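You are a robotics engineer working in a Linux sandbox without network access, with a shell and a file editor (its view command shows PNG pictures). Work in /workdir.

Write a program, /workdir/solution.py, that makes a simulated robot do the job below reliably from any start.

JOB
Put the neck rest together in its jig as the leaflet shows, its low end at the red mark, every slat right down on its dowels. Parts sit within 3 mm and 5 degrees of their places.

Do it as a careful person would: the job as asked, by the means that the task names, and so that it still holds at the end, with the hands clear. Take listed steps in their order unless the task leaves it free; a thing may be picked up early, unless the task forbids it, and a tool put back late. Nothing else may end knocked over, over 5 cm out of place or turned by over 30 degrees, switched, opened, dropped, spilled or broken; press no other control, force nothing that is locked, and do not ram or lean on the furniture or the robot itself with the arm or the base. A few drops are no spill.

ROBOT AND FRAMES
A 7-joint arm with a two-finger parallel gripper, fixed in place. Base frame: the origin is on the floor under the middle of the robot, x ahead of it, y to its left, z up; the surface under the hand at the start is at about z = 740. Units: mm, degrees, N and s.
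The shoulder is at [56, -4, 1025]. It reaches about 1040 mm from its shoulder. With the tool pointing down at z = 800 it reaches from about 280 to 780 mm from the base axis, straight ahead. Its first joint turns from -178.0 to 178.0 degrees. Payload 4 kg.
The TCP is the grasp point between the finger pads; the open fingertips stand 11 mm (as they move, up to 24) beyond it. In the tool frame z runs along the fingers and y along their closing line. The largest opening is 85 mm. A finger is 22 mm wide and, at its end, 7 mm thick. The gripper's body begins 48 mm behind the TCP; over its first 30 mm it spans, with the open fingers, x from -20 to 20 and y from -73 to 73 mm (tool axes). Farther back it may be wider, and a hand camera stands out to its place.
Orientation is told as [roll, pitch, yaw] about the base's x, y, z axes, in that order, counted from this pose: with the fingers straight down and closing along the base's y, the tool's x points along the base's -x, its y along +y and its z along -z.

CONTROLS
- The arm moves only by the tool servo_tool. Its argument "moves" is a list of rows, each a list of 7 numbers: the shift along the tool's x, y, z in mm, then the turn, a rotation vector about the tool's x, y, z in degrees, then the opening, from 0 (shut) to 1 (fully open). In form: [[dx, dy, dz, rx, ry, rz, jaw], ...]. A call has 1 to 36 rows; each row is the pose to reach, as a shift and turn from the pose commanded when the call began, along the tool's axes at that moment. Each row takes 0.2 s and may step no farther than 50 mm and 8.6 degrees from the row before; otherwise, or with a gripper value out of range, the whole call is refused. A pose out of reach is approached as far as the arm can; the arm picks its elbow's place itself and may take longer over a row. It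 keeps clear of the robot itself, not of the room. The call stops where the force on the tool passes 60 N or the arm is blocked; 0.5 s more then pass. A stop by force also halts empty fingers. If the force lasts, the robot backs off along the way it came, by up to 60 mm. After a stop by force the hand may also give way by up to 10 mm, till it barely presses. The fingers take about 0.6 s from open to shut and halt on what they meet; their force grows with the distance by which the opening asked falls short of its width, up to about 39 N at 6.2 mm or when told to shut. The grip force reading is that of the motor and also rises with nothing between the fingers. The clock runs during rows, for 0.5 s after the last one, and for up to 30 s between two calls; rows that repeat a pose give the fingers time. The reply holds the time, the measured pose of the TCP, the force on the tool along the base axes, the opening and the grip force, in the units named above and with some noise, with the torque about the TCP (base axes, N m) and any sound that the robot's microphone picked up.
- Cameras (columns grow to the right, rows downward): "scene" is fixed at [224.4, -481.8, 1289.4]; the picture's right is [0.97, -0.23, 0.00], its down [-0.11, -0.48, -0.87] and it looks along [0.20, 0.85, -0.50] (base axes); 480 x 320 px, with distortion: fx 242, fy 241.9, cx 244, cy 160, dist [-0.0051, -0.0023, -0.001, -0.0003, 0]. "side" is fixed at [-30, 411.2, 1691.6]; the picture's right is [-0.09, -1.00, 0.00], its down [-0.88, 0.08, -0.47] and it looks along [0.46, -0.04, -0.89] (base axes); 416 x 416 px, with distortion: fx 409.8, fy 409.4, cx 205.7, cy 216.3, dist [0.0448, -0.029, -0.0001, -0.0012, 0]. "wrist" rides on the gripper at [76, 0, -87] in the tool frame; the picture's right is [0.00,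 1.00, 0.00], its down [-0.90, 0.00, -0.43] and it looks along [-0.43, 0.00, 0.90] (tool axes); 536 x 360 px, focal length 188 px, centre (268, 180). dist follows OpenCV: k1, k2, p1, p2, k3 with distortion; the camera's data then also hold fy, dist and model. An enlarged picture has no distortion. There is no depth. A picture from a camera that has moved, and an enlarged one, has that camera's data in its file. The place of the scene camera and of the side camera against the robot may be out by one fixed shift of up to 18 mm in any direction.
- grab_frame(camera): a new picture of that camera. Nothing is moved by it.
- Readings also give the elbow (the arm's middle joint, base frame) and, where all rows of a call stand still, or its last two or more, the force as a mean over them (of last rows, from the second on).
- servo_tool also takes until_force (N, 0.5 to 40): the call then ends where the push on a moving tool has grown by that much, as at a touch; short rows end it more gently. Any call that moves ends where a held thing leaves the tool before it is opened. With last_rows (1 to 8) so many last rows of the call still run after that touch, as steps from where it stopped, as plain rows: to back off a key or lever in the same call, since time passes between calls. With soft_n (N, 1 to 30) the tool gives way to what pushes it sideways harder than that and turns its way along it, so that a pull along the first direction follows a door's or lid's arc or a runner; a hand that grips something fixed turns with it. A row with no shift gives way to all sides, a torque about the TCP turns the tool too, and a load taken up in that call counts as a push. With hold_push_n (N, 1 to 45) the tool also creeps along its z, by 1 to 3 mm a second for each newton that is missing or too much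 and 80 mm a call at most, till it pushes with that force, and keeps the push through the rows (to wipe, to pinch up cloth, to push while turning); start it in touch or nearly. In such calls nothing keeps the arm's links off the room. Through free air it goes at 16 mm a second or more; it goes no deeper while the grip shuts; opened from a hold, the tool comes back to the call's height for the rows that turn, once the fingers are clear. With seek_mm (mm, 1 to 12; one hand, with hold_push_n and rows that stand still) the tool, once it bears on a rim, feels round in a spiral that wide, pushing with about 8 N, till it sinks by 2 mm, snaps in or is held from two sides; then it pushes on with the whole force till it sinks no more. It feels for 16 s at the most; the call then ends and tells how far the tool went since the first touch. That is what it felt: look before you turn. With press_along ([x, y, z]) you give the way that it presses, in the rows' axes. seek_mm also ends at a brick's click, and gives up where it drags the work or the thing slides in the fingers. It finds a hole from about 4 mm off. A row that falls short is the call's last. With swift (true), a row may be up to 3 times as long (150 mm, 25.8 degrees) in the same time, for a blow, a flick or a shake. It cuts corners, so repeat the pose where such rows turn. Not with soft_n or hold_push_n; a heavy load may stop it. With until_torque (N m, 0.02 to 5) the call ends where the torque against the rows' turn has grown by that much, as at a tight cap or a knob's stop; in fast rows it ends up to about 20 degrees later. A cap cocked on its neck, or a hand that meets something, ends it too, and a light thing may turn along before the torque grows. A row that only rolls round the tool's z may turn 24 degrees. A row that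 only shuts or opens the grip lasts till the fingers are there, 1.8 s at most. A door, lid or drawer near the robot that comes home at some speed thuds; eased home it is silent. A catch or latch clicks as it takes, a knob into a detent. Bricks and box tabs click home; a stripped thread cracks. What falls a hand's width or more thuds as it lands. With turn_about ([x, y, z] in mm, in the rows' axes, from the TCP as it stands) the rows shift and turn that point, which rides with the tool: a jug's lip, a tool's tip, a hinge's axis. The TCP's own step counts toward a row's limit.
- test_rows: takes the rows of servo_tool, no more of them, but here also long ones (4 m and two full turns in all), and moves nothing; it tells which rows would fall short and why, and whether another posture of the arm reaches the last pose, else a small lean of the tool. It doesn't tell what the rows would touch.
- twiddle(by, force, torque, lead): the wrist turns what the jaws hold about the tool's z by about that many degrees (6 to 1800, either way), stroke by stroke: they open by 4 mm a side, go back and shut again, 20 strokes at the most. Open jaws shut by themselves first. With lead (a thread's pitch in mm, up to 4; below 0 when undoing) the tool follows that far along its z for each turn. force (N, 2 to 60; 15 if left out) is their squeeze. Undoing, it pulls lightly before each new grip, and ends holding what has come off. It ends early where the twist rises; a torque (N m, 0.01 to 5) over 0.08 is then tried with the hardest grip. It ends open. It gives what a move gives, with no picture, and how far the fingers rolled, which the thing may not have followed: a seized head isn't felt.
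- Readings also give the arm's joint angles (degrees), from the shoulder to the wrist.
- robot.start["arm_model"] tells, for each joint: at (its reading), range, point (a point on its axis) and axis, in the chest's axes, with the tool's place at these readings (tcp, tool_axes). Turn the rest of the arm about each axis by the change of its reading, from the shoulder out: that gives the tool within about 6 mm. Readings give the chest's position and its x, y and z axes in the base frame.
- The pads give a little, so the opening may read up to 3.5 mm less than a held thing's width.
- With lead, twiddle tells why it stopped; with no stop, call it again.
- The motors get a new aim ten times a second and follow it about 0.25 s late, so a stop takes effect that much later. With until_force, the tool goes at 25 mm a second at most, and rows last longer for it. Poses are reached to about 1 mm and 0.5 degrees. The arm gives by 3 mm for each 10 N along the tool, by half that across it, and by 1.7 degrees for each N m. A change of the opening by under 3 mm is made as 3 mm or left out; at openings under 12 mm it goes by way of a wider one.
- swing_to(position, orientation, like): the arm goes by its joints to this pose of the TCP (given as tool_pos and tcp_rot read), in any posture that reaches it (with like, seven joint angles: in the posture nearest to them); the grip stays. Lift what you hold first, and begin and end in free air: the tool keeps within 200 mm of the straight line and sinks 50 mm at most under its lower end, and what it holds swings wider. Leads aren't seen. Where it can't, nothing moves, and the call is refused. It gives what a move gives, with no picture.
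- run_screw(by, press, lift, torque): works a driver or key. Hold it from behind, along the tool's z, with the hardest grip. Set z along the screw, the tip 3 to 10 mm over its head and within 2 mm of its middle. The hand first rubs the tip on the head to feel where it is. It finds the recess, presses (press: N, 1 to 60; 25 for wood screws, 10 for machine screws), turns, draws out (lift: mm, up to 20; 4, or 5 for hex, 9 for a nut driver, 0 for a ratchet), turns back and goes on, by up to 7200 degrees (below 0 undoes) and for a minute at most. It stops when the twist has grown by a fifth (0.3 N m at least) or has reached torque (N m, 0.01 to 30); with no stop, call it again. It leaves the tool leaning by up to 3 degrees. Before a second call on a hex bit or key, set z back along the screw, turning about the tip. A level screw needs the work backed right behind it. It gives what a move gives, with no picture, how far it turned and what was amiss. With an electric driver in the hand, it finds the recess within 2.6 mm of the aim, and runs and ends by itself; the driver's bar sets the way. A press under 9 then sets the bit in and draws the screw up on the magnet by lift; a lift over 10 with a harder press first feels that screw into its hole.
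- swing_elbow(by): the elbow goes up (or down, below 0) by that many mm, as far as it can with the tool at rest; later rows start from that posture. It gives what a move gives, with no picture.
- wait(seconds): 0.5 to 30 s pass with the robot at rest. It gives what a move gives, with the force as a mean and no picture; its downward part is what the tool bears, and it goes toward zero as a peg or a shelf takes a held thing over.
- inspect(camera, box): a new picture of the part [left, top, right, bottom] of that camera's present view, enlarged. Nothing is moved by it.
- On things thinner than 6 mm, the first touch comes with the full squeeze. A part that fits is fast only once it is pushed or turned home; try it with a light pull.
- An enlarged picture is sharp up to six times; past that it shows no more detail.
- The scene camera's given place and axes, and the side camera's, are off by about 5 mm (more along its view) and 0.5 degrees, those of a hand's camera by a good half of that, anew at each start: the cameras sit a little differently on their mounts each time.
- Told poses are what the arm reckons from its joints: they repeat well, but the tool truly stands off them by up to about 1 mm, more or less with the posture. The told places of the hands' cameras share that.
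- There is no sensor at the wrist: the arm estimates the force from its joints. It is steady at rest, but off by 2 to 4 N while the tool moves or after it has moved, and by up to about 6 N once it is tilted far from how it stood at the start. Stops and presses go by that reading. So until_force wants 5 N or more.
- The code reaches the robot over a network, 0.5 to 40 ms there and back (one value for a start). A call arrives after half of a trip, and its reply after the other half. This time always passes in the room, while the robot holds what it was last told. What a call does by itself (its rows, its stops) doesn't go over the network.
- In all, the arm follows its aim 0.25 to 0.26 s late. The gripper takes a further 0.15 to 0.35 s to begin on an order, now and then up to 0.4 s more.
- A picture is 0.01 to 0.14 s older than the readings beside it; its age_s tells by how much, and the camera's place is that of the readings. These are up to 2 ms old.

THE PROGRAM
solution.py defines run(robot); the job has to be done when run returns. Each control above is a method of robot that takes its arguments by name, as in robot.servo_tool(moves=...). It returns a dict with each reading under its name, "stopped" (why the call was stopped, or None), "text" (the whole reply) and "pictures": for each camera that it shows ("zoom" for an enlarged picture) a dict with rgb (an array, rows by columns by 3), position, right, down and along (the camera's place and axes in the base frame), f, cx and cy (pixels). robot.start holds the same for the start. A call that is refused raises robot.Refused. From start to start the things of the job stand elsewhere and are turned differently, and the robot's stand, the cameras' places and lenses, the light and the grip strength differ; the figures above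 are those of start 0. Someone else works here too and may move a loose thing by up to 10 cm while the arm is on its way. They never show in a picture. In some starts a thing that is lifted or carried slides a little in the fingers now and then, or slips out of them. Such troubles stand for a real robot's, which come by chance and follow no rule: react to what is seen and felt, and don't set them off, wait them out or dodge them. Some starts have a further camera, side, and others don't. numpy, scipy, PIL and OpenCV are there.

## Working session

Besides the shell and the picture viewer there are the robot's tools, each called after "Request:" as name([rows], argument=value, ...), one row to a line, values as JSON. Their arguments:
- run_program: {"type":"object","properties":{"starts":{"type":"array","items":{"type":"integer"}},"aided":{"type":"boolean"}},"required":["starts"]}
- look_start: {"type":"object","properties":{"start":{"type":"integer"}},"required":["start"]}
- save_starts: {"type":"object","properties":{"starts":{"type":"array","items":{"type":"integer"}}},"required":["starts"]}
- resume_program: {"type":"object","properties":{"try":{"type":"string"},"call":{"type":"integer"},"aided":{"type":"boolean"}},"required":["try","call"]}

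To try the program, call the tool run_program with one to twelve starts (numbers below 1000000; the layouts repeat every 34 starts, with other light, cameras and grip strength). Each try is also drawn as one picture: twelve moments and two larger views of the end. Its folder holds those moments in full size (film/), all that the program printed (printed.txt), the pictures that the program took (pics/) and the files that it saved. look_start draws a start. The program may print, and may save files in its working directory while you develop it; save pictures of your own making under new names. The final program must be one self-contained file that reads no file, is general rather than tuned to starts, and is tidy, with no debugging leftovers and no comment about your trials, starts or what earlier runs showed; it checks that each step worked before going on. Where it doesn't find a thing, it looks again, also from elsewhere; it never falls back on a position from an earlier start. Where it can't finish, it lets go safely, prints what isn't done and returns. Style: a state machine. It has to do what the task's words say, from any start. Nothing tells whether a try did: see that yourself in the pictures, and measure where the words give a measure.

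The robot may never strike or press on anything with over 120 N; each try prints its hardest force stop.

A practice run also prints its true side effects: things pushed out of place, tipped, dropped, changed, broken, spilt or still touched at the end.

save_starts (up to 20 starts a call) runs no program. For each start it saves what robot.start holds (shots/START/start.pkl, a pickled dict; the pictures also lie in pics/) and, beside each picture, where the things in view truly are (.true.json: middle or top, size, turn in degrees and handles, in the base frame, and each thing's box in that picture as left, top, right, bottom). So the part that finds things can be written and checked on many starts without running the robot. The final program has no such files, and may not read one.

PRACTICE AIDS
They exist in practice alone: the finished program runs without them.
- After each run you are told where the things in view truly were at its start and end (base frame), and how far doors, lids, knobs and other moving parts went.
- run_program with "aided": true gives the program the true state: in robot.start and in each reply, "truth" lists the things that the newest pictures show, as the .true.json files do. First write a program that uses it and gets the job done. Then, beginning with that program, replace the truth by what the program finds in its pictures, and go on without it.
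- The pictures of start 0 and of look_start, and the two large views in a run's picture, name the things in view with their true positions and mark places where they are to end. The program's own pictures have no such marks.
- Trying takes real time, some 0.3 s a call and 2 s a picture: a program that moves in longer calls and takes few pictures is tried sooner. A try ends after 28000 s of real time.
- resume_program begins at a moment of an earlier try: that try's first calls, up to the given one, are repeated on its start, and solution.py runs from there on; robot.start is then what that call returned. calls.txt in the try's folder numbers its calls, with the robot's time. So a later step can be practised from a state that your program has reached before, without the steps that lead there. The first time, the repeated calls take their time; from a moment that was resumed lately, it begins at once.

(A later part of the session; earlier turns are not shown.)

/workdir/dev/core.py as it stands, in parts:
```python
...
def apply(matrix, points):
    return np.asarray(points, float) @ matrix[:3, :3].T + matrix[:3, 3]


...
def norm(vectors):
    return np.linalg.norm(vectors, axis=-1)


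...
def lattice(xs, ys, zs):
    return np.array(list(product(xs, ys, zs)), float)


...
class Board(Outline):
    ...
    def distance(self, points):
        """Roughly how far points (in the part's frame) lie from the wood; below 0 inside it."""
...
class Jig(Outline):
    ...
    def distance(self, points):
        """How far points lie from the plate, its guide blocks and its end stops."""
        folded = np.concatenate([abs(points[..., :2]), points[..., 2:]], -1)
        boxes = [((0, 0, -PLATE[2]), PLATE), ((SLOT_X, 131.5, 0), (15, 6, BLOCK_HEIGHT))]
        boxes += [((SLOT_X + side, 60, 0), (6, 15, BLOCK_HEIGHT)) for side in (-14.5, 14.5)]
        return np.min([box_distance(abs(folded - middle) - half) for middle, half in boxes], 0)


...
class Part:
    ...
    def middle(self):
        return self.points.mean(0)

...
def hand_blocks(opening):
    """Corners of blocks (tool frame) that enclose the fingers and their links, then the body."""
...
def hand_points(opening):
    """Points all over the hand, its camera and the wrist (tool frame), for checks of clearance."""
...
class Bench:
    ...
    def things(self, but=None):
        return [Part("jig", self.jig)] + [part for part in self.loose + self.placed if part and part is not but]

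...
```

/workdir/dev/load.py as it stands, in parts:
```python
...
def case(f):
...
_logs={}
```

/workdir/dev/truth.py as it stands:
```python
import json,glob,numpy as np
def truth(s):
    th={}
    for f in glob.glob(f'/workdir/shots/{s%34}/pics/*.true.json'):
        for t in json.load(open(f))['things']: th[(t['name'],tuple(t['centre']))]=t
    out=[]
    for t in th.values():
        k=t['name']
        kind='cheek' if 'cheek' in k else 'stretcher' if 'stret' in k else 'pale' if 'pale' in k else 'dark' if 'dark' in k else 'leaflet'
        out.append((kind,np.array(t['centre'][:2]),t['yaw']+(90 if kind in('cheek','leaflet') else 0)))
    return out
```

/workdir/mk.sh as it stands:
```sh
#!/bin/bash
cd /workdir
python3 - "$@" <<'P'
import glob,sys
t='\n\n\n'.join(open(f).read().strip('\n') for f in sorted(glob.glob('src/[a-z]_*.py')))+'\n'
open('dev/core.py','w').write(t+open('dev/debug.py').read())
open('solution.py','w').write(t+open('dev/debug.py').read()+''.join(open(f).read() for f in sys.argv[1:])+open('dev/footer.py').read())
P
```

```bash
cd /workdir; cat dev/drop_main.py dev/cfg.py dev/debug.py dev/footer.py dev/d.sh; grep -n -B25 -A12 "ran into" runs/035_start14/debug.txt | cut -c1-330 | head -120
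```

```text
# ---- forced drops (development only)
_travel = Assembly.travel
_state = {}
def _dropping_travel(self, goal, **kw):
    if 'rng' not in _state:
        _state['rng'] = rng = np.random.default_rng(int(self.arm.robot.start['pictures']['wrist']['rgb'].sum()) + SEED)
        _state['steps'] = PICK(rng)
        debug('DROP STEPS', _state['steps'])
    if self.grip is not None and self.seat is not None and self.bench.step in _state['steps']:
        _state['steps'].remove(self.bench.step)
        arm, rng = self.arm, _state['rng']
        points = np.vstack([hand_points(round(arm.opening)), apply(self.grip, self.part.shape.points)])
        rows = self.bench.route(goal, points, self.part, 20.0 if self.part.shape is CHEEK else 25.0)
        k = min(int(rng.integers(4, len(rows) + 1)), 35)
        start = arm.pose
        rows = rows[:k]
        if TOPPLE(self):
            arm.follow(rows)
            held = self.held
            side = rng.choice([-1, 1])
            arm.move(shifted(held @ roll(35 * side) @ inverse(self.grip), 6 * Z))
        else:
            arm.reading = arm.robot.servo_tool(moves=[[*offset(start, p).tolist(), 0.0 if i < k - 3 else (arm.opening + 8) / 85] for i, p in enumerate(rows)])
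        arm.set_jaw(self.grasp.width + 8)
        debug('FORCED DROP', k, len(rows), arm.opening, self.held[:3, 3])
        self.part.pose, self.grip = self.held, None
        raise Trouble('forced drop')
    return _travel(self, goal, **kw)
Assembly.travel = _dropping_travel

SEED = 4
def PICK(rng): return {int(rng.integers(0, 2)), int(rng.integers(2, 4)), *map(int, rng.choice(range(4, 11), 3, replace=False))}
def TOPPLE(job): return False

def debug(*a):
    np.set_printoptions(precision=2, suppress=True, linewidth=200, legacy='1.25')
    print(f'[{len(_REC[0].log) if _REC else 0}]', *[round(float(x), 2) if isinstance(x, (float, np.floating)) else np.array(x) if isinstance(x, tuple) else x for x in a], file=_LOG, flush=True)
_REC = []
import sys as _sys
_LOG = open('debug.txt', 'w') if __name__ != 'core' else _sys.stdout


def debug_held(job):
    held = job.held
    if not _REC: return
    debug("HELD", job.part.kind, apply(held, Z * job.part.shape.height / 2), bearing(held[:3, 0]), np.degrees(np.arccos(min(held[2, 2], 1))))
    for n, kw, r in _REC[0].log[::-1][:1]:
        for t in r.get("truth", {}).get("things", []) if isinstance(r.get("truth"), dict) else r.get("truth", []):
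            d = np.array(t.get("centre", (0, 0, 0))) - apply(held, Z * job.part.shape.height / 2)
            if norm(d) < 28:
                debug("   truth", t["name"], "in part", d @ held[:3, :3], "in tool", d @ job.arm.pose[:3, :3], t["yaw"], t["tilt"])


# ---- development recorder (not part of the program)
import pickle as _pickle, time as _time, traceback as _tb
class _Rec:
    def __init__(s, robot):
        s._r = robot; s.start = robot.start; s.Refused = robot.Refused; s.log = [('start', {}, robot.start)]
    def __getattr__(s, name):
        f = getattr(s._r, name)
        def call(**kw):
            r = f(**kw); s.log.append((name, kw, r)); return r
        return call
_run = run
def run(robot):
    rec = _Rec(robot); _REC.append(rec)
    try:
        _run(rec)
    finally:
        import cv2 as _cv
        out = []
        for n, kw, r in rec.log:
            r = dict(r); r['pictures'] = {k: {**p, 'rgb': _cv.imencode('.png', p['rgb'])[1]} for k, p in r.get('pictures', {}).items()}
            out.append((n, kw, r))
        _pickle.dump(out, open('rec.pkl', 'wb'))

_fa = find_astray
def find_astray(views, kind, near, bench, known):
    r = _fa(views, kind, near, bench, known)
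    log = _REC[0].log
    ids = [i for i, (n, kw, x) in enumerate(log) if n in ('inspect', 'grab_frame')][-len(views):]
    _pickle.dump((ids, kind, near, bench, [(p.kind, p.pose) for p in known], r and r.pose), open(f'astray_{len(log)}_{kind}.pkl', 'wb'))
    return r
#!/bin/bash
grep -v -E "confirm|   flat|review|survey|approach|\] down|\] shut|jig0|elbow|rediscover" runs/$1/debug.txt | cut -c1-${2:-190}
364-[399] astray dark [491.17  86.93 739.59] 179.56 0.0 0.44 [0.45 0.45 0.45 0.44 0.44 0.44]
365-[399]    confirm 0.4 0.23 1.0
366-[399] rediscover dark [(array([491.18,  86.93, 747.09]), 0, 0.44), (array([491.17,  86.93, 747.09]), 0, 0.44)]
367-[399] survey [('pale', [48.0, 271.0, -12.0]), ('dark', [16.0, 187.0, -12.0])] []
368-[399] == step 9 dark [491.18  86.93 739.59] roll -0.0 hand [-7.26  0.   34.25] [ 0.31 -0.   -0.95] 33.0 19.65 True 0 0
369-[399] route 7.0 0.0 13 16
370-[401] approach [-0.93 -0.53  0.    0.    0.   -0.01] 0.44 [38.3, 14.3, 26.1, 127.2, -5.0, 22.6, -9.6]
371-[403] approach [-0.05  0.01 -0.    0.    0.   -0.01] 0.45 [24.9, 32.0, 12.5, 126.6, -14.9, 4.7, -1.0]
372-[408] TROUBLE take a finger came down on something time: 989.6 | tool_pos: [484.1, 89.6, 794.2] | tcp_rot: [1.2, 18.6, -180.0] | contact_force: [-1.0, -0.4, 5.4] | moment: [0.21, 0.01, 0.09] | gripper_width: 32.9 | grasp_force: 0.2 | joint angles: [26.3, 32.6, 13.5, 126.7, -15.5, 4.0, -0.8] | elbow: [267.1, 95.7, 1379.1] | j
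373-[412] elbow [77.5, 26.7, 50.7, 87.0, 2.4, 78.3, -71.1] [58.1, 21.9, 19.5, 86.3, 14.9, 80.1, -84.0]
374-[416] in place pale [-0.08 -0.01  0.   -0.    0.   -0.12] 0.41
375-[416] in place pale [ 0.51 -0.31  0.13  0.   -0.02 -0.04] 0.21
376-[416] in place pale [-0.88  1.1   0.32  0.    0.12 -0.42] 0.4
377-[416] in place dark [ 1.12 -1.13  0.2   0.   -0.06 -0.36] 0.39
378-[416] in place pale [ 0.62 -0.6   0.04  0.   -0.02 -0.35] 0.46
379-[416]    flat 0.42 0.44 3.16
380-[416]    confirm 0.62 0.72 1.0
381-[416] astray dark [490.95  87.04 739.59] -0.46 -0.0 0.44 [0.44 0.44 0.44 0.44 0.43 0.43]
382-[416]    flat 0.42 0.44 3.25
383-[416]    confirm 0.62 0.71 1.0
384-[416] rediscover dark [(array([490.95,  87.04, 747.09]), 0, 0.44), (array([490.95,  87.04, 747.09]), 0, 0.44), (array([490.95,  87.04, 747.09]), 0, 0.44)]
385-[416] survey [('pale', [48.0, 271.0, -12.0]), ('dark', [16.0, 187.0, -12.0])] []
386-[416] == step 9 dark [490.95  87.04 739.59] roll -0.0 hand [30.92  0.   33.55] [ 0.17 -0.   -0.98] 33.0 22.79 True 0 0
387-[418] approach [-0.04  0.23 -0.   -0.    0.   -0.44] 0.39 [28.9, 22.8, 21.9, 109.8, -10.6, 39.3, -2.0]
388-[420] approach [-0.08 -1.11 -0.   -0.    0.    0.41] 0.47 [26.0, 36.2, 17.8, 111.3, -15.8, 24.6, 0.7]
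389:[423] TROUBLE approach the hand ran into something time: 1032.1 | tool_pos: [521.9, 89.7, 799.9] | tcp_rot: [2.7, 10.7, 178.5] | contact_force: [-3.3, 2.5, 5.7] | moment: [-0.06, -0.16, -0.2] | gripper_width: 32.9 | grasp_force: 0.0 | joint angles: [28.2, 36.6, 19.7, 111.5, -15.2, 24.5, -1.5] | elbow: [285.2, 114.0, 1360.9] 
390-[428] route 3.0 0.0 18 18
391-[430] in place pale [ 0.16  0.19  0.   -0.    0.    0.05] 0.42
392-[430] in place pale [-0.2  -1.83  0.74 -0.   -0.33 -0.81] 0.19
393-[430] in place pale [ 0.17  0.92  0.26  0.    0.13 -0.47] 0.38
394-[430] in place dark [-0.03 -1.02  0.18  0.   -0.08 -0.46] 0.46
395-[430]    flat 0.44 0.44 2.31
396-[430]    confirm 0.61 0.72 1.0
397-[430] astray dark [490.97  87.02 739.59] 179.58 -0.0 0.44 [0.45 0.45 0.44 0.44 0.44 0.44]
398-[430]    flat 0.44 0.44 2.31
399-[430]    confirm 0.61 0.72 1.0
400-[430] rediscover dark [(array([490.97,  87.02, 747.09]), 0, 0.44), (array([490.97,  87.02, 747.09]), 0, 0.44), (array([490.97,  87.02, 747.09]), 0, 0.44)]
401-[430] survey [('pale', [48.0, 271.0, -12.0]), ('dark', [16.0, 187.0, -12.0])] []
--
420-[448] survey [('pale', [48.0, 271.0, -12.0]), ('dark', [16.0, 187.0, -12.0])] []
421-[448] == step 9 dark [491.26  86.81 739.59] roll -0.0 hand [-19.26   0.    31.25] [ 0.31 -0.   -0.95] 33.0 24.76 True 0 0
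422-[448] route 8.0 0.0 13 16
423-[450] approach [-0.96 -0.42  0.    0.    0.    0.01] 0.38 [21.7, 12.8, 5.0, 128.8, 11.1, 21.8, -27.0]
424-[452] approach [ 0.92 -0.15 -0.   -0.    0.   -0.04] 0.57 [22.7, 31.0, 9.2, 128.3, 10.9, 3.7, -26.5]
425-[457] TROUBLE take a finger came down on something time: 1126.0 | tool_pos: [472.7, 89.0, 793.0] | tcp_rot: [0.8, 18.4, -180.0] | contact_force: [-0.8, 0.0, 3.6] | moment: [0.02, -0.11, 0.1] | gripper_width: 32.9 | grasp_force: 0.0 | joint angles: [23.9, 31.9, 10.2, 128.6, 10.4, 2.5, -26.5] | elbow: [266.1, 85.0, 1382.2] | j
426-[464] in place pale [-0.01 -0.09  0.   -0.   -0.    0.01] 0.39
427-[464] in place pale [ 0.4  -1.61  0.65 -0.   -0.24 -0.59] 0.18
428-[464] in place pale [-0.47  0.94  0.27  0.    0.1  -0.33] 0.39
429-[464] in place dark [ 0.92 -0.96  0.17  0.   -0.06 -0.33] 0.4
430-[464] in place pale [ 0.49 -0.41  0.03  0.   -0.02 -0.3 ] 0.47
431-[464]    flat 0.43 0.46 2.65
432-[464]    confirm 0.63 0.73 1.0
433-[464] astray dark [490.94  87.05 739.59] 179.58 0.0 0.46 [0.45 0.45 0.44 0.44 0.44 0.44]
434-[464]    flat 0.43 0.46 2.57
435-[464]    confirm 0.63 0.73 1.0
436-[464] rediscover dark [(array([490.95,  87.05, 747.09]), 0, 0.46), (array([490.94,  87.05, 747.09]), 0, 0.46), (array([490.94,  87.05, 747.09]), 0, 0.46)]
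437-[464] survey [('pale', [48.0, 271.0, -12.0]), ('dark', [16.0, 187.0, -12.0])] []
438-[464] == step 9 dark [490.95  87.05 739.59] roll -0.0 hand [34.18  0.   32.37] [ 0.03 -0.   -1.  ] 33.0 26.55 True 0 0
439-[466] approach [ 0.04 -0.57  0.   -0.    0.   -0.11] 0.4 [24.8, 29.3, 20.7, 97.4, -11.9, 53.3, -0.2]
440-[467] fell short time: 1164.2 | tool_pos: [525.3, 93.0, 800.6] | tcp_rot: [1.6, 2.2, 179.5] | contact_force: [-3.4, 6.2, 18.4] | mean force: [-3.1, 6.95, 19.1] | moment: [-0.81, 0.16, -0.06] | gripper_width: 32.9 | grasp_force: 0.1 | joint angles: [24.3, 39.6, 18.1, 101.9, -15.1, 38.9, 0.8] | elbow: [307.9, 106.0, 1347.9] | 
441-[473] straightened [-21.0, 11.3, -7.0, 91.0, 1.2, 77.8, -1.1] None
442-[474] elbow [-21.0, 11.3, -7.0, 91.0, 1.2, 77.8, -1.1] [-20.9, 11.4, -7.0, 90.9, 1.2, 77.8, -1.1]
443-[474] route 2.0 1.0 13 16
444-[476] approach [-0.23 -0.33 -0.    0.    0.    0.06] 0.45 [7.6, 39.7, -7.2, 101.4, 11.2, 37.5, -22.1]
445:[480] TROUBLE approach the hand ran into something time: 1184.9 | tool_pos: [527.5, 91.3, 797.6] | tcp_rot: [2.4, 2.7, 179.5] | contact_force: [0.2, 0.8, 1.9] | mean force: [2.88, 39.26, 44.78] | moment: [0.07, -0.02, -0.18] | gripper_width: 32.9 | grasp_force: 0.1 | joint angles: [8.8, 39.6, -6.0, 101.4, 11.2, 37.6, -22.7] 
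446-[485] route 3.0 0.0 18 18
447-[487] in place pale [ 0.12  0.17  0.   -0.   -0.   -0.03] 0.41
448-[487] in place pale [-0.29 -0.58  0.23  0.    0.03  0.07] 0.17
449-[487] in place pale [-0.07  0.91  0.26 -0.    0.17 -0.59] 0.39
450-[487] in place dark [ 0.36 -1.13  0.2   0.   -0.08 -0.43] 0.44
451-[487]    flat 0.44 0.43 2.37
452-[487]    confirm 0.61 0.71 1.0
453-[487] astray dark [491.06  87.09 739.59] -0.4 0.0 0.43 [0.45 0.44 0.44 0.43 0.43 0.43]
454-[487]    flat 0.44 0.43 2.36
455-[487]    confirm 0.61 0.71 1.0
456-[487] rediscover dark [(array([491.06,  87.08, 747.09]), 0, 0.43), (array([491.06,  87.09, 747.09]), 0, 0.43), (array([491.06,  87.09, 747.09]), 0, 0.43)]
457-[487] survey [('pale', [48.0, 271.0, -12.0]), ('dark', [16.0, 187.0, -12.0])] []
```

```bash
cd /workdir; grep -n -B28 -A12 "ran into" runs/035_start8/debug.txt | cut -c1-300 | head -100
```

```text
291-[335] in place dark [-0.91 -1.59  0.28  0.    0.02  0.09] 0.46
292-[335] in place pale [ 0.59  1.42  0.1  -0.   -0.01  0.17] 0.52
293-[335]    flat 0.51 0.49 1.51
294-[335]    confirm 0.65 0.75 1.0
295-[335] astray dark [504.86  78.79 739.69] -12.73 -0.0 0.49 [0.53 0.53 0.53 0.53 0.53 0.53]
296-[335]    confirm 0.17 0.12 0.19
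297-[335] rediscover dark [(array([504.86,  78.79, 747.19]), 0, 0.49), (array([504.86,  78.79, 747.19]), 0, 0.49)]
298-[335] survey [('pale', [58.0, -490.0, -12.0]), ('dark', [30.0, 178.0, -12.0])] []
299-[335] == step 9 dark [504.86  78.79 739.69] roll 0.0 hand [19.26 -0.   31.25] [-0.31  0.   -0.95] 33.0 21.25 True 0 0
300-[335] route 9.0 0.0 16 22
301-[337] approach [ 0.45  0.25  0.    0.   -0.    0.01] 0.4 [53.9, 18.1, 41.0, 125.7, -7.1, 24.7, -22.4]
302-[338] elbow [53.9, 18.1, 41.0, 125.7, -7.1, 24.7, -22.4] [37.9, 15.9, 20.5, 125.2, 9.7, 24.8, -39.6]
303-[340] approach [-0.53 -0.31 -0.   -0.   -0.   -0.07] 0.52 [30.9, 32.6, 17.3, 124.5, 3.9, 8.3, -34.1]
304-[345] TROUBLE take a finger came down on something time: 779.0 | tool_pos: [488.8, 83.0, 800.0] | tcp_rot: [1.2, 18.7, 165.3] | contact_force: [-4.4, 5.3, 7.9] | moment: [-0.68, -0.05, -0.09] | gripper_width: 32.6 | grasp_force: 0.0 | joint angles: [33.1, 33.2, 19.6, 124.0, 2.4, 9.1, -35.2] | el
305-[352] in place pale [-0.56  0.93  0.38  0.    0.15 -0.38] 0.33
306-[352] in place pale [-0.52  0.82  0.33 -0.    0.15 -0.36] 0.53
307-[352] in place pale [-0.9   1.02  0.29 -0.    0.08 -0.28] 0.49
308-[352]    flat 0.51 0.53 1.27
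309-[352]    confirm 0.71 0.75 1.0
310-[352] astray dark [504.68  78.53 739.69] -12.72 -0.0 0.53 [0.53 0.52 0.52 0.52 0.52 0.51]
311-[352]    flat 0.51 0.53 1.27
312-[352]    confirm 0.71 0.75 1.0
313-[352] rediscover dark [(array([504.68,  78.53, 747.19]), 0, 0.53), (array([504.68,  78.53, 747.19]), 0, 0.53), (array([504.68,  78.53, 747.19]), 0, 0.53)]
314-[352] survey [('pale', [58.0, -490.0, -12.0]), ('dark', [29.0, 178.0, -12.0])] []
315-[352] == step 9 dark [504.68  78.53 739.69] roll 0.0 hand [16.08 -0.   33.55] [-0.17  0.   -0.98] 33.0 22.51 True 0 0
316-[352] route 7.0 0.0 21 23
317-[354] approach [ 0.09  0.04 -0.   -0.   -0.   -0.04] 0.43 [38.6, 20.5, 30.3, 114.7, -10.3, 38.5, -15.9]
318-[356] approach [-0.28 -1.5  -0.   -0.   -0.   -0.73] 0.5 [31.5, 34.4, 22.7, 117.0, -18.7, 22.5, -9.3]
319:[360] TROUBLE approach the hand ran into something time: 822.8 | tool_pos: [491.2, 84.7, 799.4] | tcp_rot: [1.8, 10.7, 165.6] | contact_force: [-4.7, 6.7, 10.9] | moment: [-0.86, -0.04, -0.17] | gripper_width: 32.6 | grasp_force: 0.0 | joint angles: [33.4, 35.2, 24.6, 116.5, -18.8, 23.2, -11.6] 
320-[364] elbow [89.3, 28.1, 58.4, 93.7, 4.8, 71.3, -92.5] [61.1, 20.8, 14.5, 92.7, 23.0, 75.7, -111.5]
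321-[368] in place pale [-0.35  0.85  0.34  0.    0.05 -0.13] 0.28
322-[368] in place pale [-1.17  0.62  0.18  0.   -0.02  0.05] 0.41
323-[368] in place dark [ 0.69 -0.68  0.12  0.   -0.05 -0.3 ] 0.38
324-[368] in place pale [-1.    0.62  0.04 -0.    0.01 -0.17] 0.43
325-[368]    flat 0.5 0.51 2.02
326-[368]    confirm 0.69 0.75 1.0
327-[368] astray dark [504.71  78.58 739.69] 167.29 -0.0 0.51 [0.52 0.51 0.51 0.51 0.51 0.5 ]
328-[368]    flat 0.5 0.51 2.01
329-[368]    confirm 0.69 0.75 1.0
330-[368] rediscover dark [(array([504.71,  78.58, 747.19]), 0, 0.51), (array([504.71,  78.58, 747.19]), 0, 0.51), (array([504.71,  78.58, 747.19]), 0, 0.51)]
331-[368] survey [('pale', [58.0, -490.0, -12.0]), ('dark', [29.0, 178.0, -12.0])] []
```

```bash
cd /workdir; dev/d.sh 035_start14 200 | grep -v "in place" | sed -n '/^\[399\]/,$p' | head -60; echo; dev/d.sh 035_start8 200 | grep -v "in place" | sed -n '/^\[335\]/,$p' | head -40
```

```text
[399] astray dark [491.17  86.93 739.59] 179.56 0.0 0.44 [0.45 0.45 0.45 0.44 0.44 0.44]
[399] == step 9 dark [491.18  86.93 739.59] roll -0.0 hand [-7.26  0.   34.25] [ 0.31 -0.   -0.95] 33.0 19.65 True 0 0
[399] route 7.0 0.0 13 16
[416] astray dark [490.95  87.04 739.59] -0.46 -0.0 0.44 [0.44 0.44 0.44 0.44 0.43 0.43]
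[416] == step 9 dark [490.95  87.04 739.59] roll -0.0 hand [30.92  0.   33.55] [ 0.17 -0.   -0.98] 33.0 22.79 True 0 0
[428] route 3.0 0.0 18 18
[430] astray dark [490.97  87.02 739.59] 179.58 -0.0 0.44 [0.45 0.45 0.44 0.44 0.44 0.44]
[430] == step 9 dark [490.97  87.02 739.59] roll 0.0 hand [-7.26  0.   34.25] [ 0.31 -0.   -0.95] 33.0 23.39 True 0 0
[430] route 11.0 0.0 18 21
[444] straightened [-18.4, 11.2, -4.4, 91.1, 1.1, 77.8, -1.1] None
[444] route 2.0 1.0 8 12
[448] astray dark [491.26  86.81 739.59] 179.55 0.0 0.52 [0.52 0.52 0.52 0.51 0.51 0.5 ]
[448] == step 9 dark [491.26  86.81 739.59] roll -0.0 hand [-19.26   0.    31.25] [ 0.31 -0.   -0.95] 33.0 24.76 True 0 0
[448] route 8.0 0.0 13 16
[464] astray dark [490.94  87.05 739.59] 179.58 0.0 0.46 [0.45 0.45 0.44 0.44 0.44 0.44]
[464] == step 9 dark [490.95  87.05 739.59] roll -0.0 hand [34.18  0.   32.37] [ 0.03 -0.   -1.  ] 33.0 26.55 True 0 0
[473] straightened [-21.0, 11.3, -7.0, 91.0, 1.2, 77.8, -1.1] None
[474] route 2.0 1.0 13 16
[485] route 3.0 0.0 18 18
[487] astray dark [491.06  87.09 739.59] -0.4 0.0 0.43 [0.45 0.44 0.44 0.43 0.43 0.43]
[487] == step 9 dark [491.06  87.09 739.59] roll 0.0 hand [59.18  0.   25.87] [ 0.03 -0.   -1.  ] 39.0 25.87 False 0 0
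[496] taken [ 0.17 -0.09 -0.    0.    0.   -0.08] 0.48
[496] HELD dark [490.68  86.49 747.02] -0.55 0.55
[496]    truth dark drilled slat in part [ 0.32 -0.49  0.98] in tool [ 0.36  0.49 -0.97] 0.0 0
[496] slide [ 0. -0. -0.]
[500] route 3.0 0.0 18 18
[504] astray dark [491.42  89.24 739.59] -2.81 -0.0 0.42 [0.44 0.41 0.41 0.4  0.4  0.39]
[504] == step 9 dark [491.42  89.24 739.59] roll -0.0 hand [-12.82   0.    32.37] [ 0.03 -0.   -1.  ] 33.0 24.6 True 0 0
[521] astray dark [491.13  89.11 739.59] -2.86 -0.0 0.49 [0.49 0.48 0.48 0.48 0.48 0.48]
[521] == step 9 dark [491.14  89.11 739.59] roll -0.0 hand [75.92  0.   27.05] [ 0.17 -0.   -0.98] 39.0 26.81 False 0 0
[528] taken [ 0.27 -0.37 -0.    0.    0.   -0.05] 0.52
[528] HELD dark [491.08  88.51 747.06] -2.96 0.0
[528]    truth dark drilled slat in part [-0.06 -0.51  0.94] in tool [ 0.1   0.51 -0.93] -3.0 0
[528] slide [ 0. -0. -0.]
[529] put down at [  15. -210.  -12.] -0.0 0.0
[531] in hand [-0.01 -0.   -0.63] 0.65 [-0.06  0.01 -0.73 -0.   -0.06  0.01] 0.65 28.8
[531] HELD dark [ 489.48 -309.78  773.26] -0.16 0.0
[531]    truth dark drilled slat in part [ 0.52 -0.21  0.74] in tool [ 0.64  0.21 -0.64] 0.0 0
[532] set [-21.6, 51.9, 23.1, 84.7, -36.2, 43.0, 61.4]
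[532] HELD dark [ 490.55 -310.53  747.  ] -0.08 0.0
[532]    truth dark drilled slat in part [ 0.46 -0.47  1.  ] in tool [ 0.62  0.47 -0.91] 0.0 0
[542] astray dark [ 490.49 -310.93  739.59] 179.89 -0.0 0.47 [0.46 0.46 0.46 0.46 0.45 0.45]
[542] astray pale [ 468.55 -100.66  818.4 ] 86.03 -21.38 0.47 [0.42 0.22 0.18 0.17 0.16 0.16]
[542] astray pale [ 502.84 -101.76  808.32] -95.08 22.26 0.3 [0.17 0.16 0.14 0.14 0.12 0.12]
[542] == step 7 pale [ 468.55 -100.66  818.4 ] roll -21.38 hand [-7.26  0.   34.25] [ 0.31 -0.   -0.95] 35.0 8.52 True 0 0
[549] taken [ 0.67 -0.03  0.02 -0.   -0.    0.  ] 0.64
[549] HELD pale [ 465.26 -100.28  825.17] 85.71 21.58
[549]    truth pale drilled slat in part [ 0.34 -0.61 -0.4 ] in tool [0.2  0.61 0.49] -94.0 23
[550] slide [ 0.  0. -0.]
[553] in hand [-0.   -0.41 -6.98] 0.39 [ 0.13 -0.43 -6.55 -0.03 -0.52  0.14] 0.65 28.8
[553] HELD pale [463.82 -99.87 840.81] 89.79 21.91
[553]    truth pale drilled slat in part [-0.12 -0.06  2.34] in tool [ 0.59  0.07 -2.26] -91.0 22
[556] insert True [ 0.14 -0.05 12.82  0.05 -0.09 -0.23] [-0.8, 0.4, 0.7] [-51.7, 28.2, -21.4, 122.1, -38.0, 28.4, 159.6]
[557] ends [ 0.32  0.35 11.86] [ 0.37 -0.44 13.82] -0.47 0.7
[559] jiggled [-6.44  0.72 16.28  0.05 -0.6  -0.14] [0.9, -1.5, -1.6] None
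[560] ends [-6.07  0.95 13.8 ] [-6.07  0.49 18.86] -0.85 0.7
[563] ends [-3.26  0.47 29.51] [-3.32  0.5  29.94] 0.0 0.67
[567] insert True [-2.61  0.68 12.32  0.21 -0.24 -0.1 ] [-1.1, -2.3, 0.1] [-52.2, 28.0, -22.7, 122.4, -36.0, 26.9, 157.4]
[568] ends [-2.19  0.86 10.19] [-2.17  0.49 14.55] -1.0 0.65
[570] jiggled [-7.8   3.72 12.86  0.22 -1.37 -0.05] [0.2, -1.1, -0.8] None

[335] astray dark [504.86  78.79 739.69] -12.73 -0.0 0.49 [0.53 0.53 0.53 0.53 0.53 0.53]
[335] == step 9 dark [504.86  78.79 739.69] roll 0.0 hand [19.26 -0.   31.25] [-0.31  0.   -0.95] 33.0 21.25 True 0 0
[335] route 9.0 0.0 16 22
[352] astray dark [504.68  78.53 739.69] -12.72 -0.0 0.53 [0.53 0.52 0.52 0.52 0.52 0.51]
[352] == step 9 dark [504.68  78.53 739.69] roll 0.0 hand [16.08 -0.   33.55] [-0.17  0.   -0.98] 33.0 22.51 True 0 0
[352] route 7.0 0.0 21 23
[368] astray dark [504.71  78.58 739.69] 167.29 -0.0 0.51 [0.52 0.51 0.51 0.51 0.51 0.5 ]
[368] == step 9 dark [504.71  78.58 739.69] roll -0.0 hand [ 7.26 -0.   34.25] [-0.31  0.   -0.95] 33.0 22.66 True 0 0
[368] route 6.0 0.0 16 19
[377] straightened [-19.9, 11.1, -6.1, 91.2, 1.2, 77.6, -1.0] None
[378] route 6.0 1.0 12 15
[392] astray dark [504.56  73.91 739.69] -10.81 0.0 0.54 [0.54 0.54 0.53 0.52 0.52 0.52]
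[392] astray pale [406.65 -80.44 813.72] 59.79 -16.66 0.57 [0.55 0.55 0.55 0.55 0.55 0.55]
[392] == step 7 pale [406.65 -80.44 813.72] roll -16.66 hand [ 7.26 -0.   27.75] [-0.31  0.   -0.95] 39.0 4.21 True 0 0
[392] route 25.0 0.0 38 44
[404] taken [-1.07 -0.36 -0.01 -0.01  0.04 -0.12] 0.77
[404] HELD pale [405.39 -80.64 820.99] 59.74 17.41
[404]    truth pale drilled slat in part [-1.45 -0.09 -0.93] in tool [ 1.08 -0.09  1.34] 60.0 18
[405] slide [0. 0. 0.]
[406] route 24.0 0.0 51 54
[410] in hand [0.   0.02 0.05] 0.8 [-0.09  0.03  0.04 -0.   -0.26 -0.02] 0.82 28.9
[410] HELD pale [461.57 -98.5  846.56] -90.5 21.99
[410]    truth pale drilled slat in part [-0.5   0.18 -0.68] in tool [0.27 0.18 0.8 ] -90.0 22
[412] insert False [ 0.07  0.21  7.8  -0.05  0.17  0.03] [-0.1, -0.1, 0.0] [-71.3, 41.6, -52.4, 120.7, 13.5, 21.2, 111.2]
[413] ends [-0.03  0.27  6.67] [-0.03  0.15  8.98] 0.5 0.82
[417] pressed 0.47
[421] == step 9 dark [504.56  73.91 739.69] roll 0.0 hand [-124.08    0.     27.05] [ 0.17 -0.   -0.98] 37.0 36.99 False 0 0
[421] route 12.0 1.0 22 25
[424] route 4.0 3.0 4 8
[432] taken [ 0.29  0.52 -0.   -0.   -0.    0.38] 0.54
[432] HELD dark [504.62  74.   746.99] -10.09 0.0
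[432]    truth dark drilled slat in part [ 0.55 -0.91  1.02] in tool [ 0.73  0.9  -0.9 ] -11.0 180
[432] slide [ 0. -0.  0.]
[433] put down at [ 15. 270. -12.] -30.0 0.0
[433] route 2.0 2.0 9 9
[435] in hand [ 0.02 -0.01 -0.47] 0.51 [-0.14 -0.29 -0.99  0.05  0.24 -0.09] 0.59 29.2
[435] HELD dark [490.59 171.46 772.73] -29.83 0.0
[435]    truth dark drilled slat in part [ 0.21 -1.56  0.27] in tool [ 0.28  1.56 -0.23] -30.0 180
[436] set [59.2, 38.5, 22.2, 120.0, -10.7, 20.8, -62.6]
[436] HELD dark [490.19 172.06 747.73] -29.83 0.0
```

```bash
cd /workdir; cat dev/load.py dev/plan_one.py dev/stat.py dev/reg.py; ls runs/035_start25 runs/035_start25/film
```

```text
import sys,pickle,glob,re,numpy as np,cv2
sys.path.insert(0,'/workdir/dev')
from core import *
from truth import truth
np.set_printoptions(precision=2,suppress=True,linewidth=200)
def load(d):
    log=pickle.load(open(d+'/rec.pkl','rb'))
    for n,kw,r in log:
        for p in r['pictures'].values(): p['rgb']=cv2.imdecode(p['rgb'],cv2.IMREAD_COLOR)
    return log
def pics(log):
    out=[];op=85
    for n,kw,r in log:
        op=r.get('gripper_width',op)
        if n in('inspect','grab_frame'):
            out.append((list(r['pictures'].values())[0],op))
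    return out
def calib(d):
    t=open(d+'/debug.txt').read() if glob.glob(d+'/debug.txt') else open(d+'/printed.txt').read()
    m=re.search(r'jig \[(.*?)\] (\S+) \[(.*?)\]',t)
    return level_pose(*map(float,m[1].split()),float(m[2])),nudge(np.array(list(map(float,m[3].split()))))
def true_parts(s):
    return [Part(k,level_pose(*xy,740,yaw)) for k,xy,yaw in truth(s) if k!='leaflet']
def draw(view,items,scale=2,colour=(0,255,0)):
    img=np.clip(np.exp(view.colour)-20,0,255).astype(np.uint8)[...,::-1]
    img=cv2.resize(img,None,fx=scale,fy=scale,interpolation=cv2.INTER_CUBIC)
    for it in items:
        shape,place=it[:2]; c=it[2] if len(it)>2 else colour
        e=Edges(view,shape,place,1)
        for p in e.pixels: cv2.circle(img,tuple(np.round(((p+.5)*scale-.5)*16).astype(int).tolist()),12,c,-1,cv2.LINE_AA,4)
    return img
def case(f):
    d=f.rsplit('/',1)[0]
    if d not in _logs: _logs.clear(); _logs[d]=load(d)
    log=_logs[d]; jig,m=calib(d)
    ids,kind,near,level,known,res=pickle.load(open(f,'rb'))
    vs=[View(list(log[i][2]['pictures'].values())[0],m,40) for i in ids]
    class R: start=log[0][2]
    arm=Arm(R); b=Bench(arm,jig); known=[Part(*k) for k in known]
    for p in known[1:]:
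        k=[i for i,(kk,pl) in enumerate(STEPS) if norm(Part(kk,jig@pl).middle-p.middle)<4]
        if k: b.placed[k[0]]=p
        else: b.loose.append(p)
    T=[t for i in ids for t in log[i][2].get('truth',[])]
    return vs,kind,near,level,known,res,b,T
_logs={}
from load import *
class R: pass
for s in map(int,sys.argv[1:]):
    r=R(); r.start=pickle.load(open(f'/workdir/shots/{s}/start.pkl','rb'))
    arm=Arm(r)
    f=[find_jig(View(p,opening=85 if n=='wrist' else None),752.) for n,p in r.start['pictures'].items()]
    jig=max(filter(None,f),key=lambda f:f[1])[0]
    b=Bench(arm,jig); b.loose=true_parts(s)
    print(s,sorted([(round(apply(inverse(jig),p.pose[:3,3])[1]),round(apply(inverse(jig),p.pose[:3,3])[0]),p.kind,round(wrap(2*(bearing(p.pose[:3,0])-b.facing))/2)) for p in b.loose]))
    while None in b.placed:
        kind=STEPS[b.step][0]
        plans=[(p,b.plan_grasp(p,b.things(but=p))) for p in b.loose if p.kind==kind]
        print('  ',b.step,[(round(apply(inverse(jig),p.pose[:3,3])[1]),g and round(g.cost,1)) for p,g in plans])
        ok=[p for p in plans if p[1]]
        part=min(ok,key=lambda p:p[1].cost+norm(p[0].middle-jig[:3,3])/100)[0] if ok else plans[0][0]
        part.pose=b.seats()[0]; b.loose.remove(part); b.placed[b.step]=part
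import sys,glob,re
for d in sorted(glob.glob(sys.argv[1])):
    try: L=open(d+'/debug.txt').read().split('\n')
    except: continue
    out=[]
    for l in L:
        if m:=re.search(r'== step (\d+)',l): out.append(f' {m[1]}:')
        elif m:=re.search(r'\] insert (\w+) \[(.*?)\]',l):
            z=float(m[2].split()[2]); out.append(f'{"T" if m[1]=="True" else ""}{z:.0f}')
        elif m:=re.search(r'\] jiggled \[(.*?)\]',l): out.append(f'j{float(m[1].split()[2]):.0f},')
        elif m:=re.search(r'pressed again (\S+)',l): out.append(f'P{float(m[1]):.0f}')
        elif m:=re.search(r'\] ends \[(.*?)\] \[(.*?)\]',l):
            a,b=float(m[1].split()[2]),float(m[2].split()[2]); out.append(f'({a:.0f}~{b:.0f})' if b-a>4.5 and a<20 else '')
        elif 'FORCED' in l: out.append('F')
        elif m:=re.search(r'TROUBLE (\w+) (?!forced)',l): out.append('!'+m[1])
    print(d[5:],''.join(out))
from load import *
import core,time
core.debug=lambda *a:None
N={'stretcher':'stretcher','cheek':'cheek','pale':'pale','dark':'dark'}
for f in sorted(sum((glob.glob(a) for a in sys.argv[1:]),[])):
    vs,kind,near,level,known,res,b,T=case(f)
    T=[t for t in T if kind in t['name'] and all(norm(apply(k.pose,Z*k.shape.height/2)-t['centre'])>6 for k in known if k.kind==kind)]
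    t0=time.time(); p=find_astray(vs,kind,near,level,known); t0=time.time()-t0
    err=None if p is None else round(min([norm(apply(p.pose,Z*p.shape.height/2)-t['centre']) for t in T]+[999]),1)
    g=None
    if p and b.placed.count(None): g=b.plan_grasp(p,b.things())
    print(f[5:],'truth',[(t['centre'],t['tilt']) for t in T[:1]],'old',res is not None,'err',err,p and round(np.prod(agreement(p.shape,p.pose,vs,known)),2),g and (g.taken_at,round(g.cost),g.direct),f'{t0:.1f}s',flush=True)
runs/035_start25:
astray_1003_stretcher.pkl
astray_1008_cheek.pkl
astray_1008_pale.pkl
astray_1008_stretcher.pkl
astray_100_stretcher.pkl
astray_1012_cheek.pkl
astray_1012_pale.pkl
astray_1012_stretcher.pkl
astray_1018_cheek.pkl
astray_1018_pale.pkl
astray_1018_stretcher.pkl
astray_1022_cheek.pkl
astray_1022_pale.pkl
astray_1022_stretcher.pkl
astray_1028_pale.pkl
astray_1028_stretcher.pkl
astray_1032_pale.pkl
astray_1032_stretcher.pkl
astray_1036_pale.pkl
astray_1036_stretcher.pkl
astray_1047_stretcher.pkl
astray_1052_pale.pkl
astray_1052_stretcher.pkl
astray_1056_pale.pkl
astray_1056_stretcher.pkl
astray_1061_pale.pkl
astray_1061_stretcher.pkl
astray_1065_pale.pkl
astray_1065_stretcher.pkl
astray_1070_stretcher.pkl
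astray_1074_stretcher.pkl
astray_1078_stretcher.pkl
astray_1093_cheek.pkl
astray_1093_stretcher.pkl
astray_1098_cheek.pkl
astray_1102_cheek.pkl
astray_115_stretcher.pkl
astray_130_pale.pkl
astray_130_stretcher.pkl
astray_153_pale.pkl
astray_153_stretcher.pkl
astray_210_cheek.pkl
astray_233_cheek.pkl
astray_256_cheek.pkl
astray_269_cheek.pkl
astray_295_cheek.pkl
astray_318_cheek.pkl
astray_356_pale.pkl
astray_381_pale.pkl
astray_422_dark.pkl
astray_537_dark.pkl
astray_537_pale.pkl
astray_576_dark.pkl
astray_576_pale.pkl
astray_606_dark.pkl
astray_668_dark.pkl
astray_69_stretcher.pkl
astray_734_dark.pkl
astray_762_dark.pkl
astray_762_pale.pkl
astray_766_dark.pkl
astray_766_pale.pkl
astray_770_dark.pkl
astray_770_pale.pkl
astray_775_dark.pkl
astray_775_pale.pkl
astray_779_dark.pkl
astray_779_pale.pkl
astray_784_dark.pkl
astray_784_pale.pkl
astray_789_dark.pkl
astray_789_pale.pkl
astray_793_dark.pkl
astray_793_pale.pkl
astray_825_pale.pkl
astray_829_dark.pkl
astray_829_pale.pkl
astray_833_dark.pkl
astray_833_pale.pkl
astray_838_pale.pkl
astray_842_pale.pkl
astray_847_pale.pkl
astray_84_stretcher.pkl
astray_851_pale.pkl
astray_855_pale.pkl
astray_865_cheek.pkl
astray_865_dark.pkl
astray_865_pale.pkl
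astray_870_cheek.pkl
astray_870_dark.pkl
astray_870_pale.pkl
astray_874_cheek.pkl
astray_874_dark.pkl
astray_874_pale.pkl
astray_880_cheek.pkl
astray_880_dark.pkl
astray_880_pale.pkl
astray_884_cheek.pkl
astray_884_dark.pkl
astray_884_pale.pkl
astray_890_cheek.pkl
astray_890_dark.pkl
astray_890_pale.pkl
astray_894_cheek.pkl
astray_894_dark.pkl
astray_894_pale.pkl
astray_898_cheek.pkl
astray_898_dark.pkl
astray_898_pale.pkl
astray_908_cheek.pkl
astray_908_dark.pkl
astray_912_cheek.pkl
astray_912_dark.pkl
astray_912_pale.pkl
astray_916_cheek.pkl
astray_916_dark.pkl
astray_916_pale.pkl
astray_922_cheek.pkl
astray_922_dark.pkl
astray_922_pale.pkl
astray_926_cheek.pkl
astray_926_dark.pkl
astray_926_pale.pkl
astray_931_cheek.pkl
astray_931_dark.pkl
astray_931_pale.pkl
astray_935_cheek.pkl
astray_935_dark.pkl
astray_935_pale.pkl
astray_939_cheek.pkl
astray_939_dark.pkl
astray_939_pale.pkl
astray_962_pale.pkl
astray_962_stretcher.pkl
astray_967_cheek.pkl
astray_967_dark.pkl
astray_967_pale.pkl
astray_967_stretcher.pkl
astray_971_cheek.pkl
astray_971_dark.pkl
astray_971_pale.pkl
astray_971_stretcher.pkl
astray_977_cheek.pkl
astray_977_dark.pkl
astray_977_pale.pkl
astray_977_stretcher.pkl
astray_981_cheek.pkl
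astray_981_dark.pkl
astray_981_pale.pkl
astray_981_stretcher.pkl
astray_986_cheek.pkl
astray_986_dark.pkl
astray_986_pale.pkl
astray_986_stretcher.pkl
astray_990_cheek.pkl
astray_990_dark.pkl
astray_990_pale.pkl
astray_990_stretcher.pkl
astray_994_cheek.pkl
astray_994_dark.pkl
astray_994_pale.pkl
astray_994_stretcher.pkl
calls.txt
debug.txt
film
film.png
pics
printed.txt
rec.pkl
solution.py

runs/035_start25/film:
00_0s.png
01_78s.png
02_138s.png
03_303s.png
04_540s.png
05_902s.png
06_1404s.png
07_1737s.png
08_2165s.png
09_2692s.png
10_3361s.png
11_3980s.png
```

```bash
cd /workdir; ./mk.sh; cat > dev/hit.py <<'E'
from load import *
import core
core.debug=lambda *a:None
def dense(opening):
    out=[]
    for bi,block in enumerate(hand_blocks(opening)):
        shares = lattice(*(np.linspace(0, 1, 2 + int(norm(block[k] - block[0]) / 2)) for k in (4, 2, 1)))
        weights = (1 - abs(shares[:, None] - lattice((0, 1), (0, 1), (0, 1)))).prod(2)
        out.append(weights[(shares % 1 == 0).any(1)] @ block)
    return np.vstack(out)
for f,calls in (('runs/035_start14/astray_399_dark.pkl',(408,423,457,467,480)),('runs/035_start8/astray_335_dark.pkl',(345,360))):
    vs,kind,near,level,known,res,b,T=case('/workdir/'+f)
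    log=list(core.__dict__.get('_logs',{}).values()) or None
    import load as L
    log=list(L._logs.values())[0]
    for c in calls:
        r=[x for x in log[:c][::-1] if 'tool_pos' in x[2]][0][2]
        b.arm.reading=r; tool=b.arm.pose
        P=dense(r['gripper_width']); S=hand_points(round(r['gripper_width']))
        for t in b.things():
            d=t.distance(apply(tool,P)); ds=t.distance(apply(tool,S)).min()
            if d.min()<8: print(f[5:18],c,t.kind,t.middle.round(),'dense',d.min().round(1),'at',P[d.argmin()].round(1),'sparse',ds.round(1), r['stopped'])
E
python3 dev/hit.py
```

```text
035_start14/a 408 pale [ 473. -100.  819.] dense -1.6 at [  9.4  52.  -32.3] sparse 2.2 stopped in row 3: the force on the tool changed by as much as was asked; the commanded pose now lies on the row's line, as far along as the tool got
035_start14/a 408 pale [ 510. -100.  834.] dense 5.5 at [ 17.   52.7 -33.9] sparse 6.6 stopped in row 3: the force on the tool changed by as much as was asked; the commanded pose now lies on the row's line, as far along as the tool got
035_start14/a 423 pale [ 510. -100.  834.] dense -3.5 at [  5.7  55.  -38.6] sparse -2.4 stopped in row 2: the force on the tool passed its limit at 71 N (the readings are from after the stop); the commanded pose is now the measured one
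035_start14/a 457 pale [ 436. -100.  806.] dense -1.0 at [-17.   50.5 -29.2] sparse 1.5 stopped in row 3: the force on the tool changed by as much as was asked; the commanded pose now lies on the row's line, as far along as the tool got
035_start14/a 457 pale [ 473. -100.  819.] dense -1.4 at [  0.   50.5 -29.2] sparse 1.5 stopped in row 3: the force on the tool changed by as much as was asked; the commanded pose now lies on the row's line, as far along as the tool got
035_start14/a 467 pale [ 510. -100.  834.] dense -1.7 at [ -3.8  55.7 -40.2] sparse -0.2 None
035_start14/a 480 pale [ 510. -100.  834.] dense -3.2 at [ -7.6  56.5 -41.7] sparse -2.1 stopped in row 3: the force on the tool passed its limit at 67 N (the readings are from after the stop); the commanded pose is now the measured one
035_start8/as 345 pale [436. -99. 806.] dense 5.5 at [-17.   48.8 -26. ] sparse 6.0 stopped in row 2: the force on the tool passed its limit at 62 N (the readings are from after the stop); the commanded pose is now the measured one
035_start8/as 345 pale [472. -99. 819.] dense -3.4 at [ 11.3  47.3 -22.9] sparse -1.5 stopped in row 2: the force on the tool passed its limit at 62 N (the readings are from after the stop); the commanded pose is now the measured one
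035_start8/as 360 pale [472. -99. 819.] dense -2.6 at [  7.6  48.1 -24.5] sparse -0.4 stopped in row 2: the force on the tool passed its limit at 66 N (the readings are from after the stop); the commanded pose is now the measured one
035_start8/as 360 pale [510. -99. 834.] dense 2.8 at [ 17.   42.5 -31.9] sparse 5.5 stopped in row 2: the force on the tool passed its limit at 66 N (the readings are from after the stop); the commanded pose is now the measured one
```

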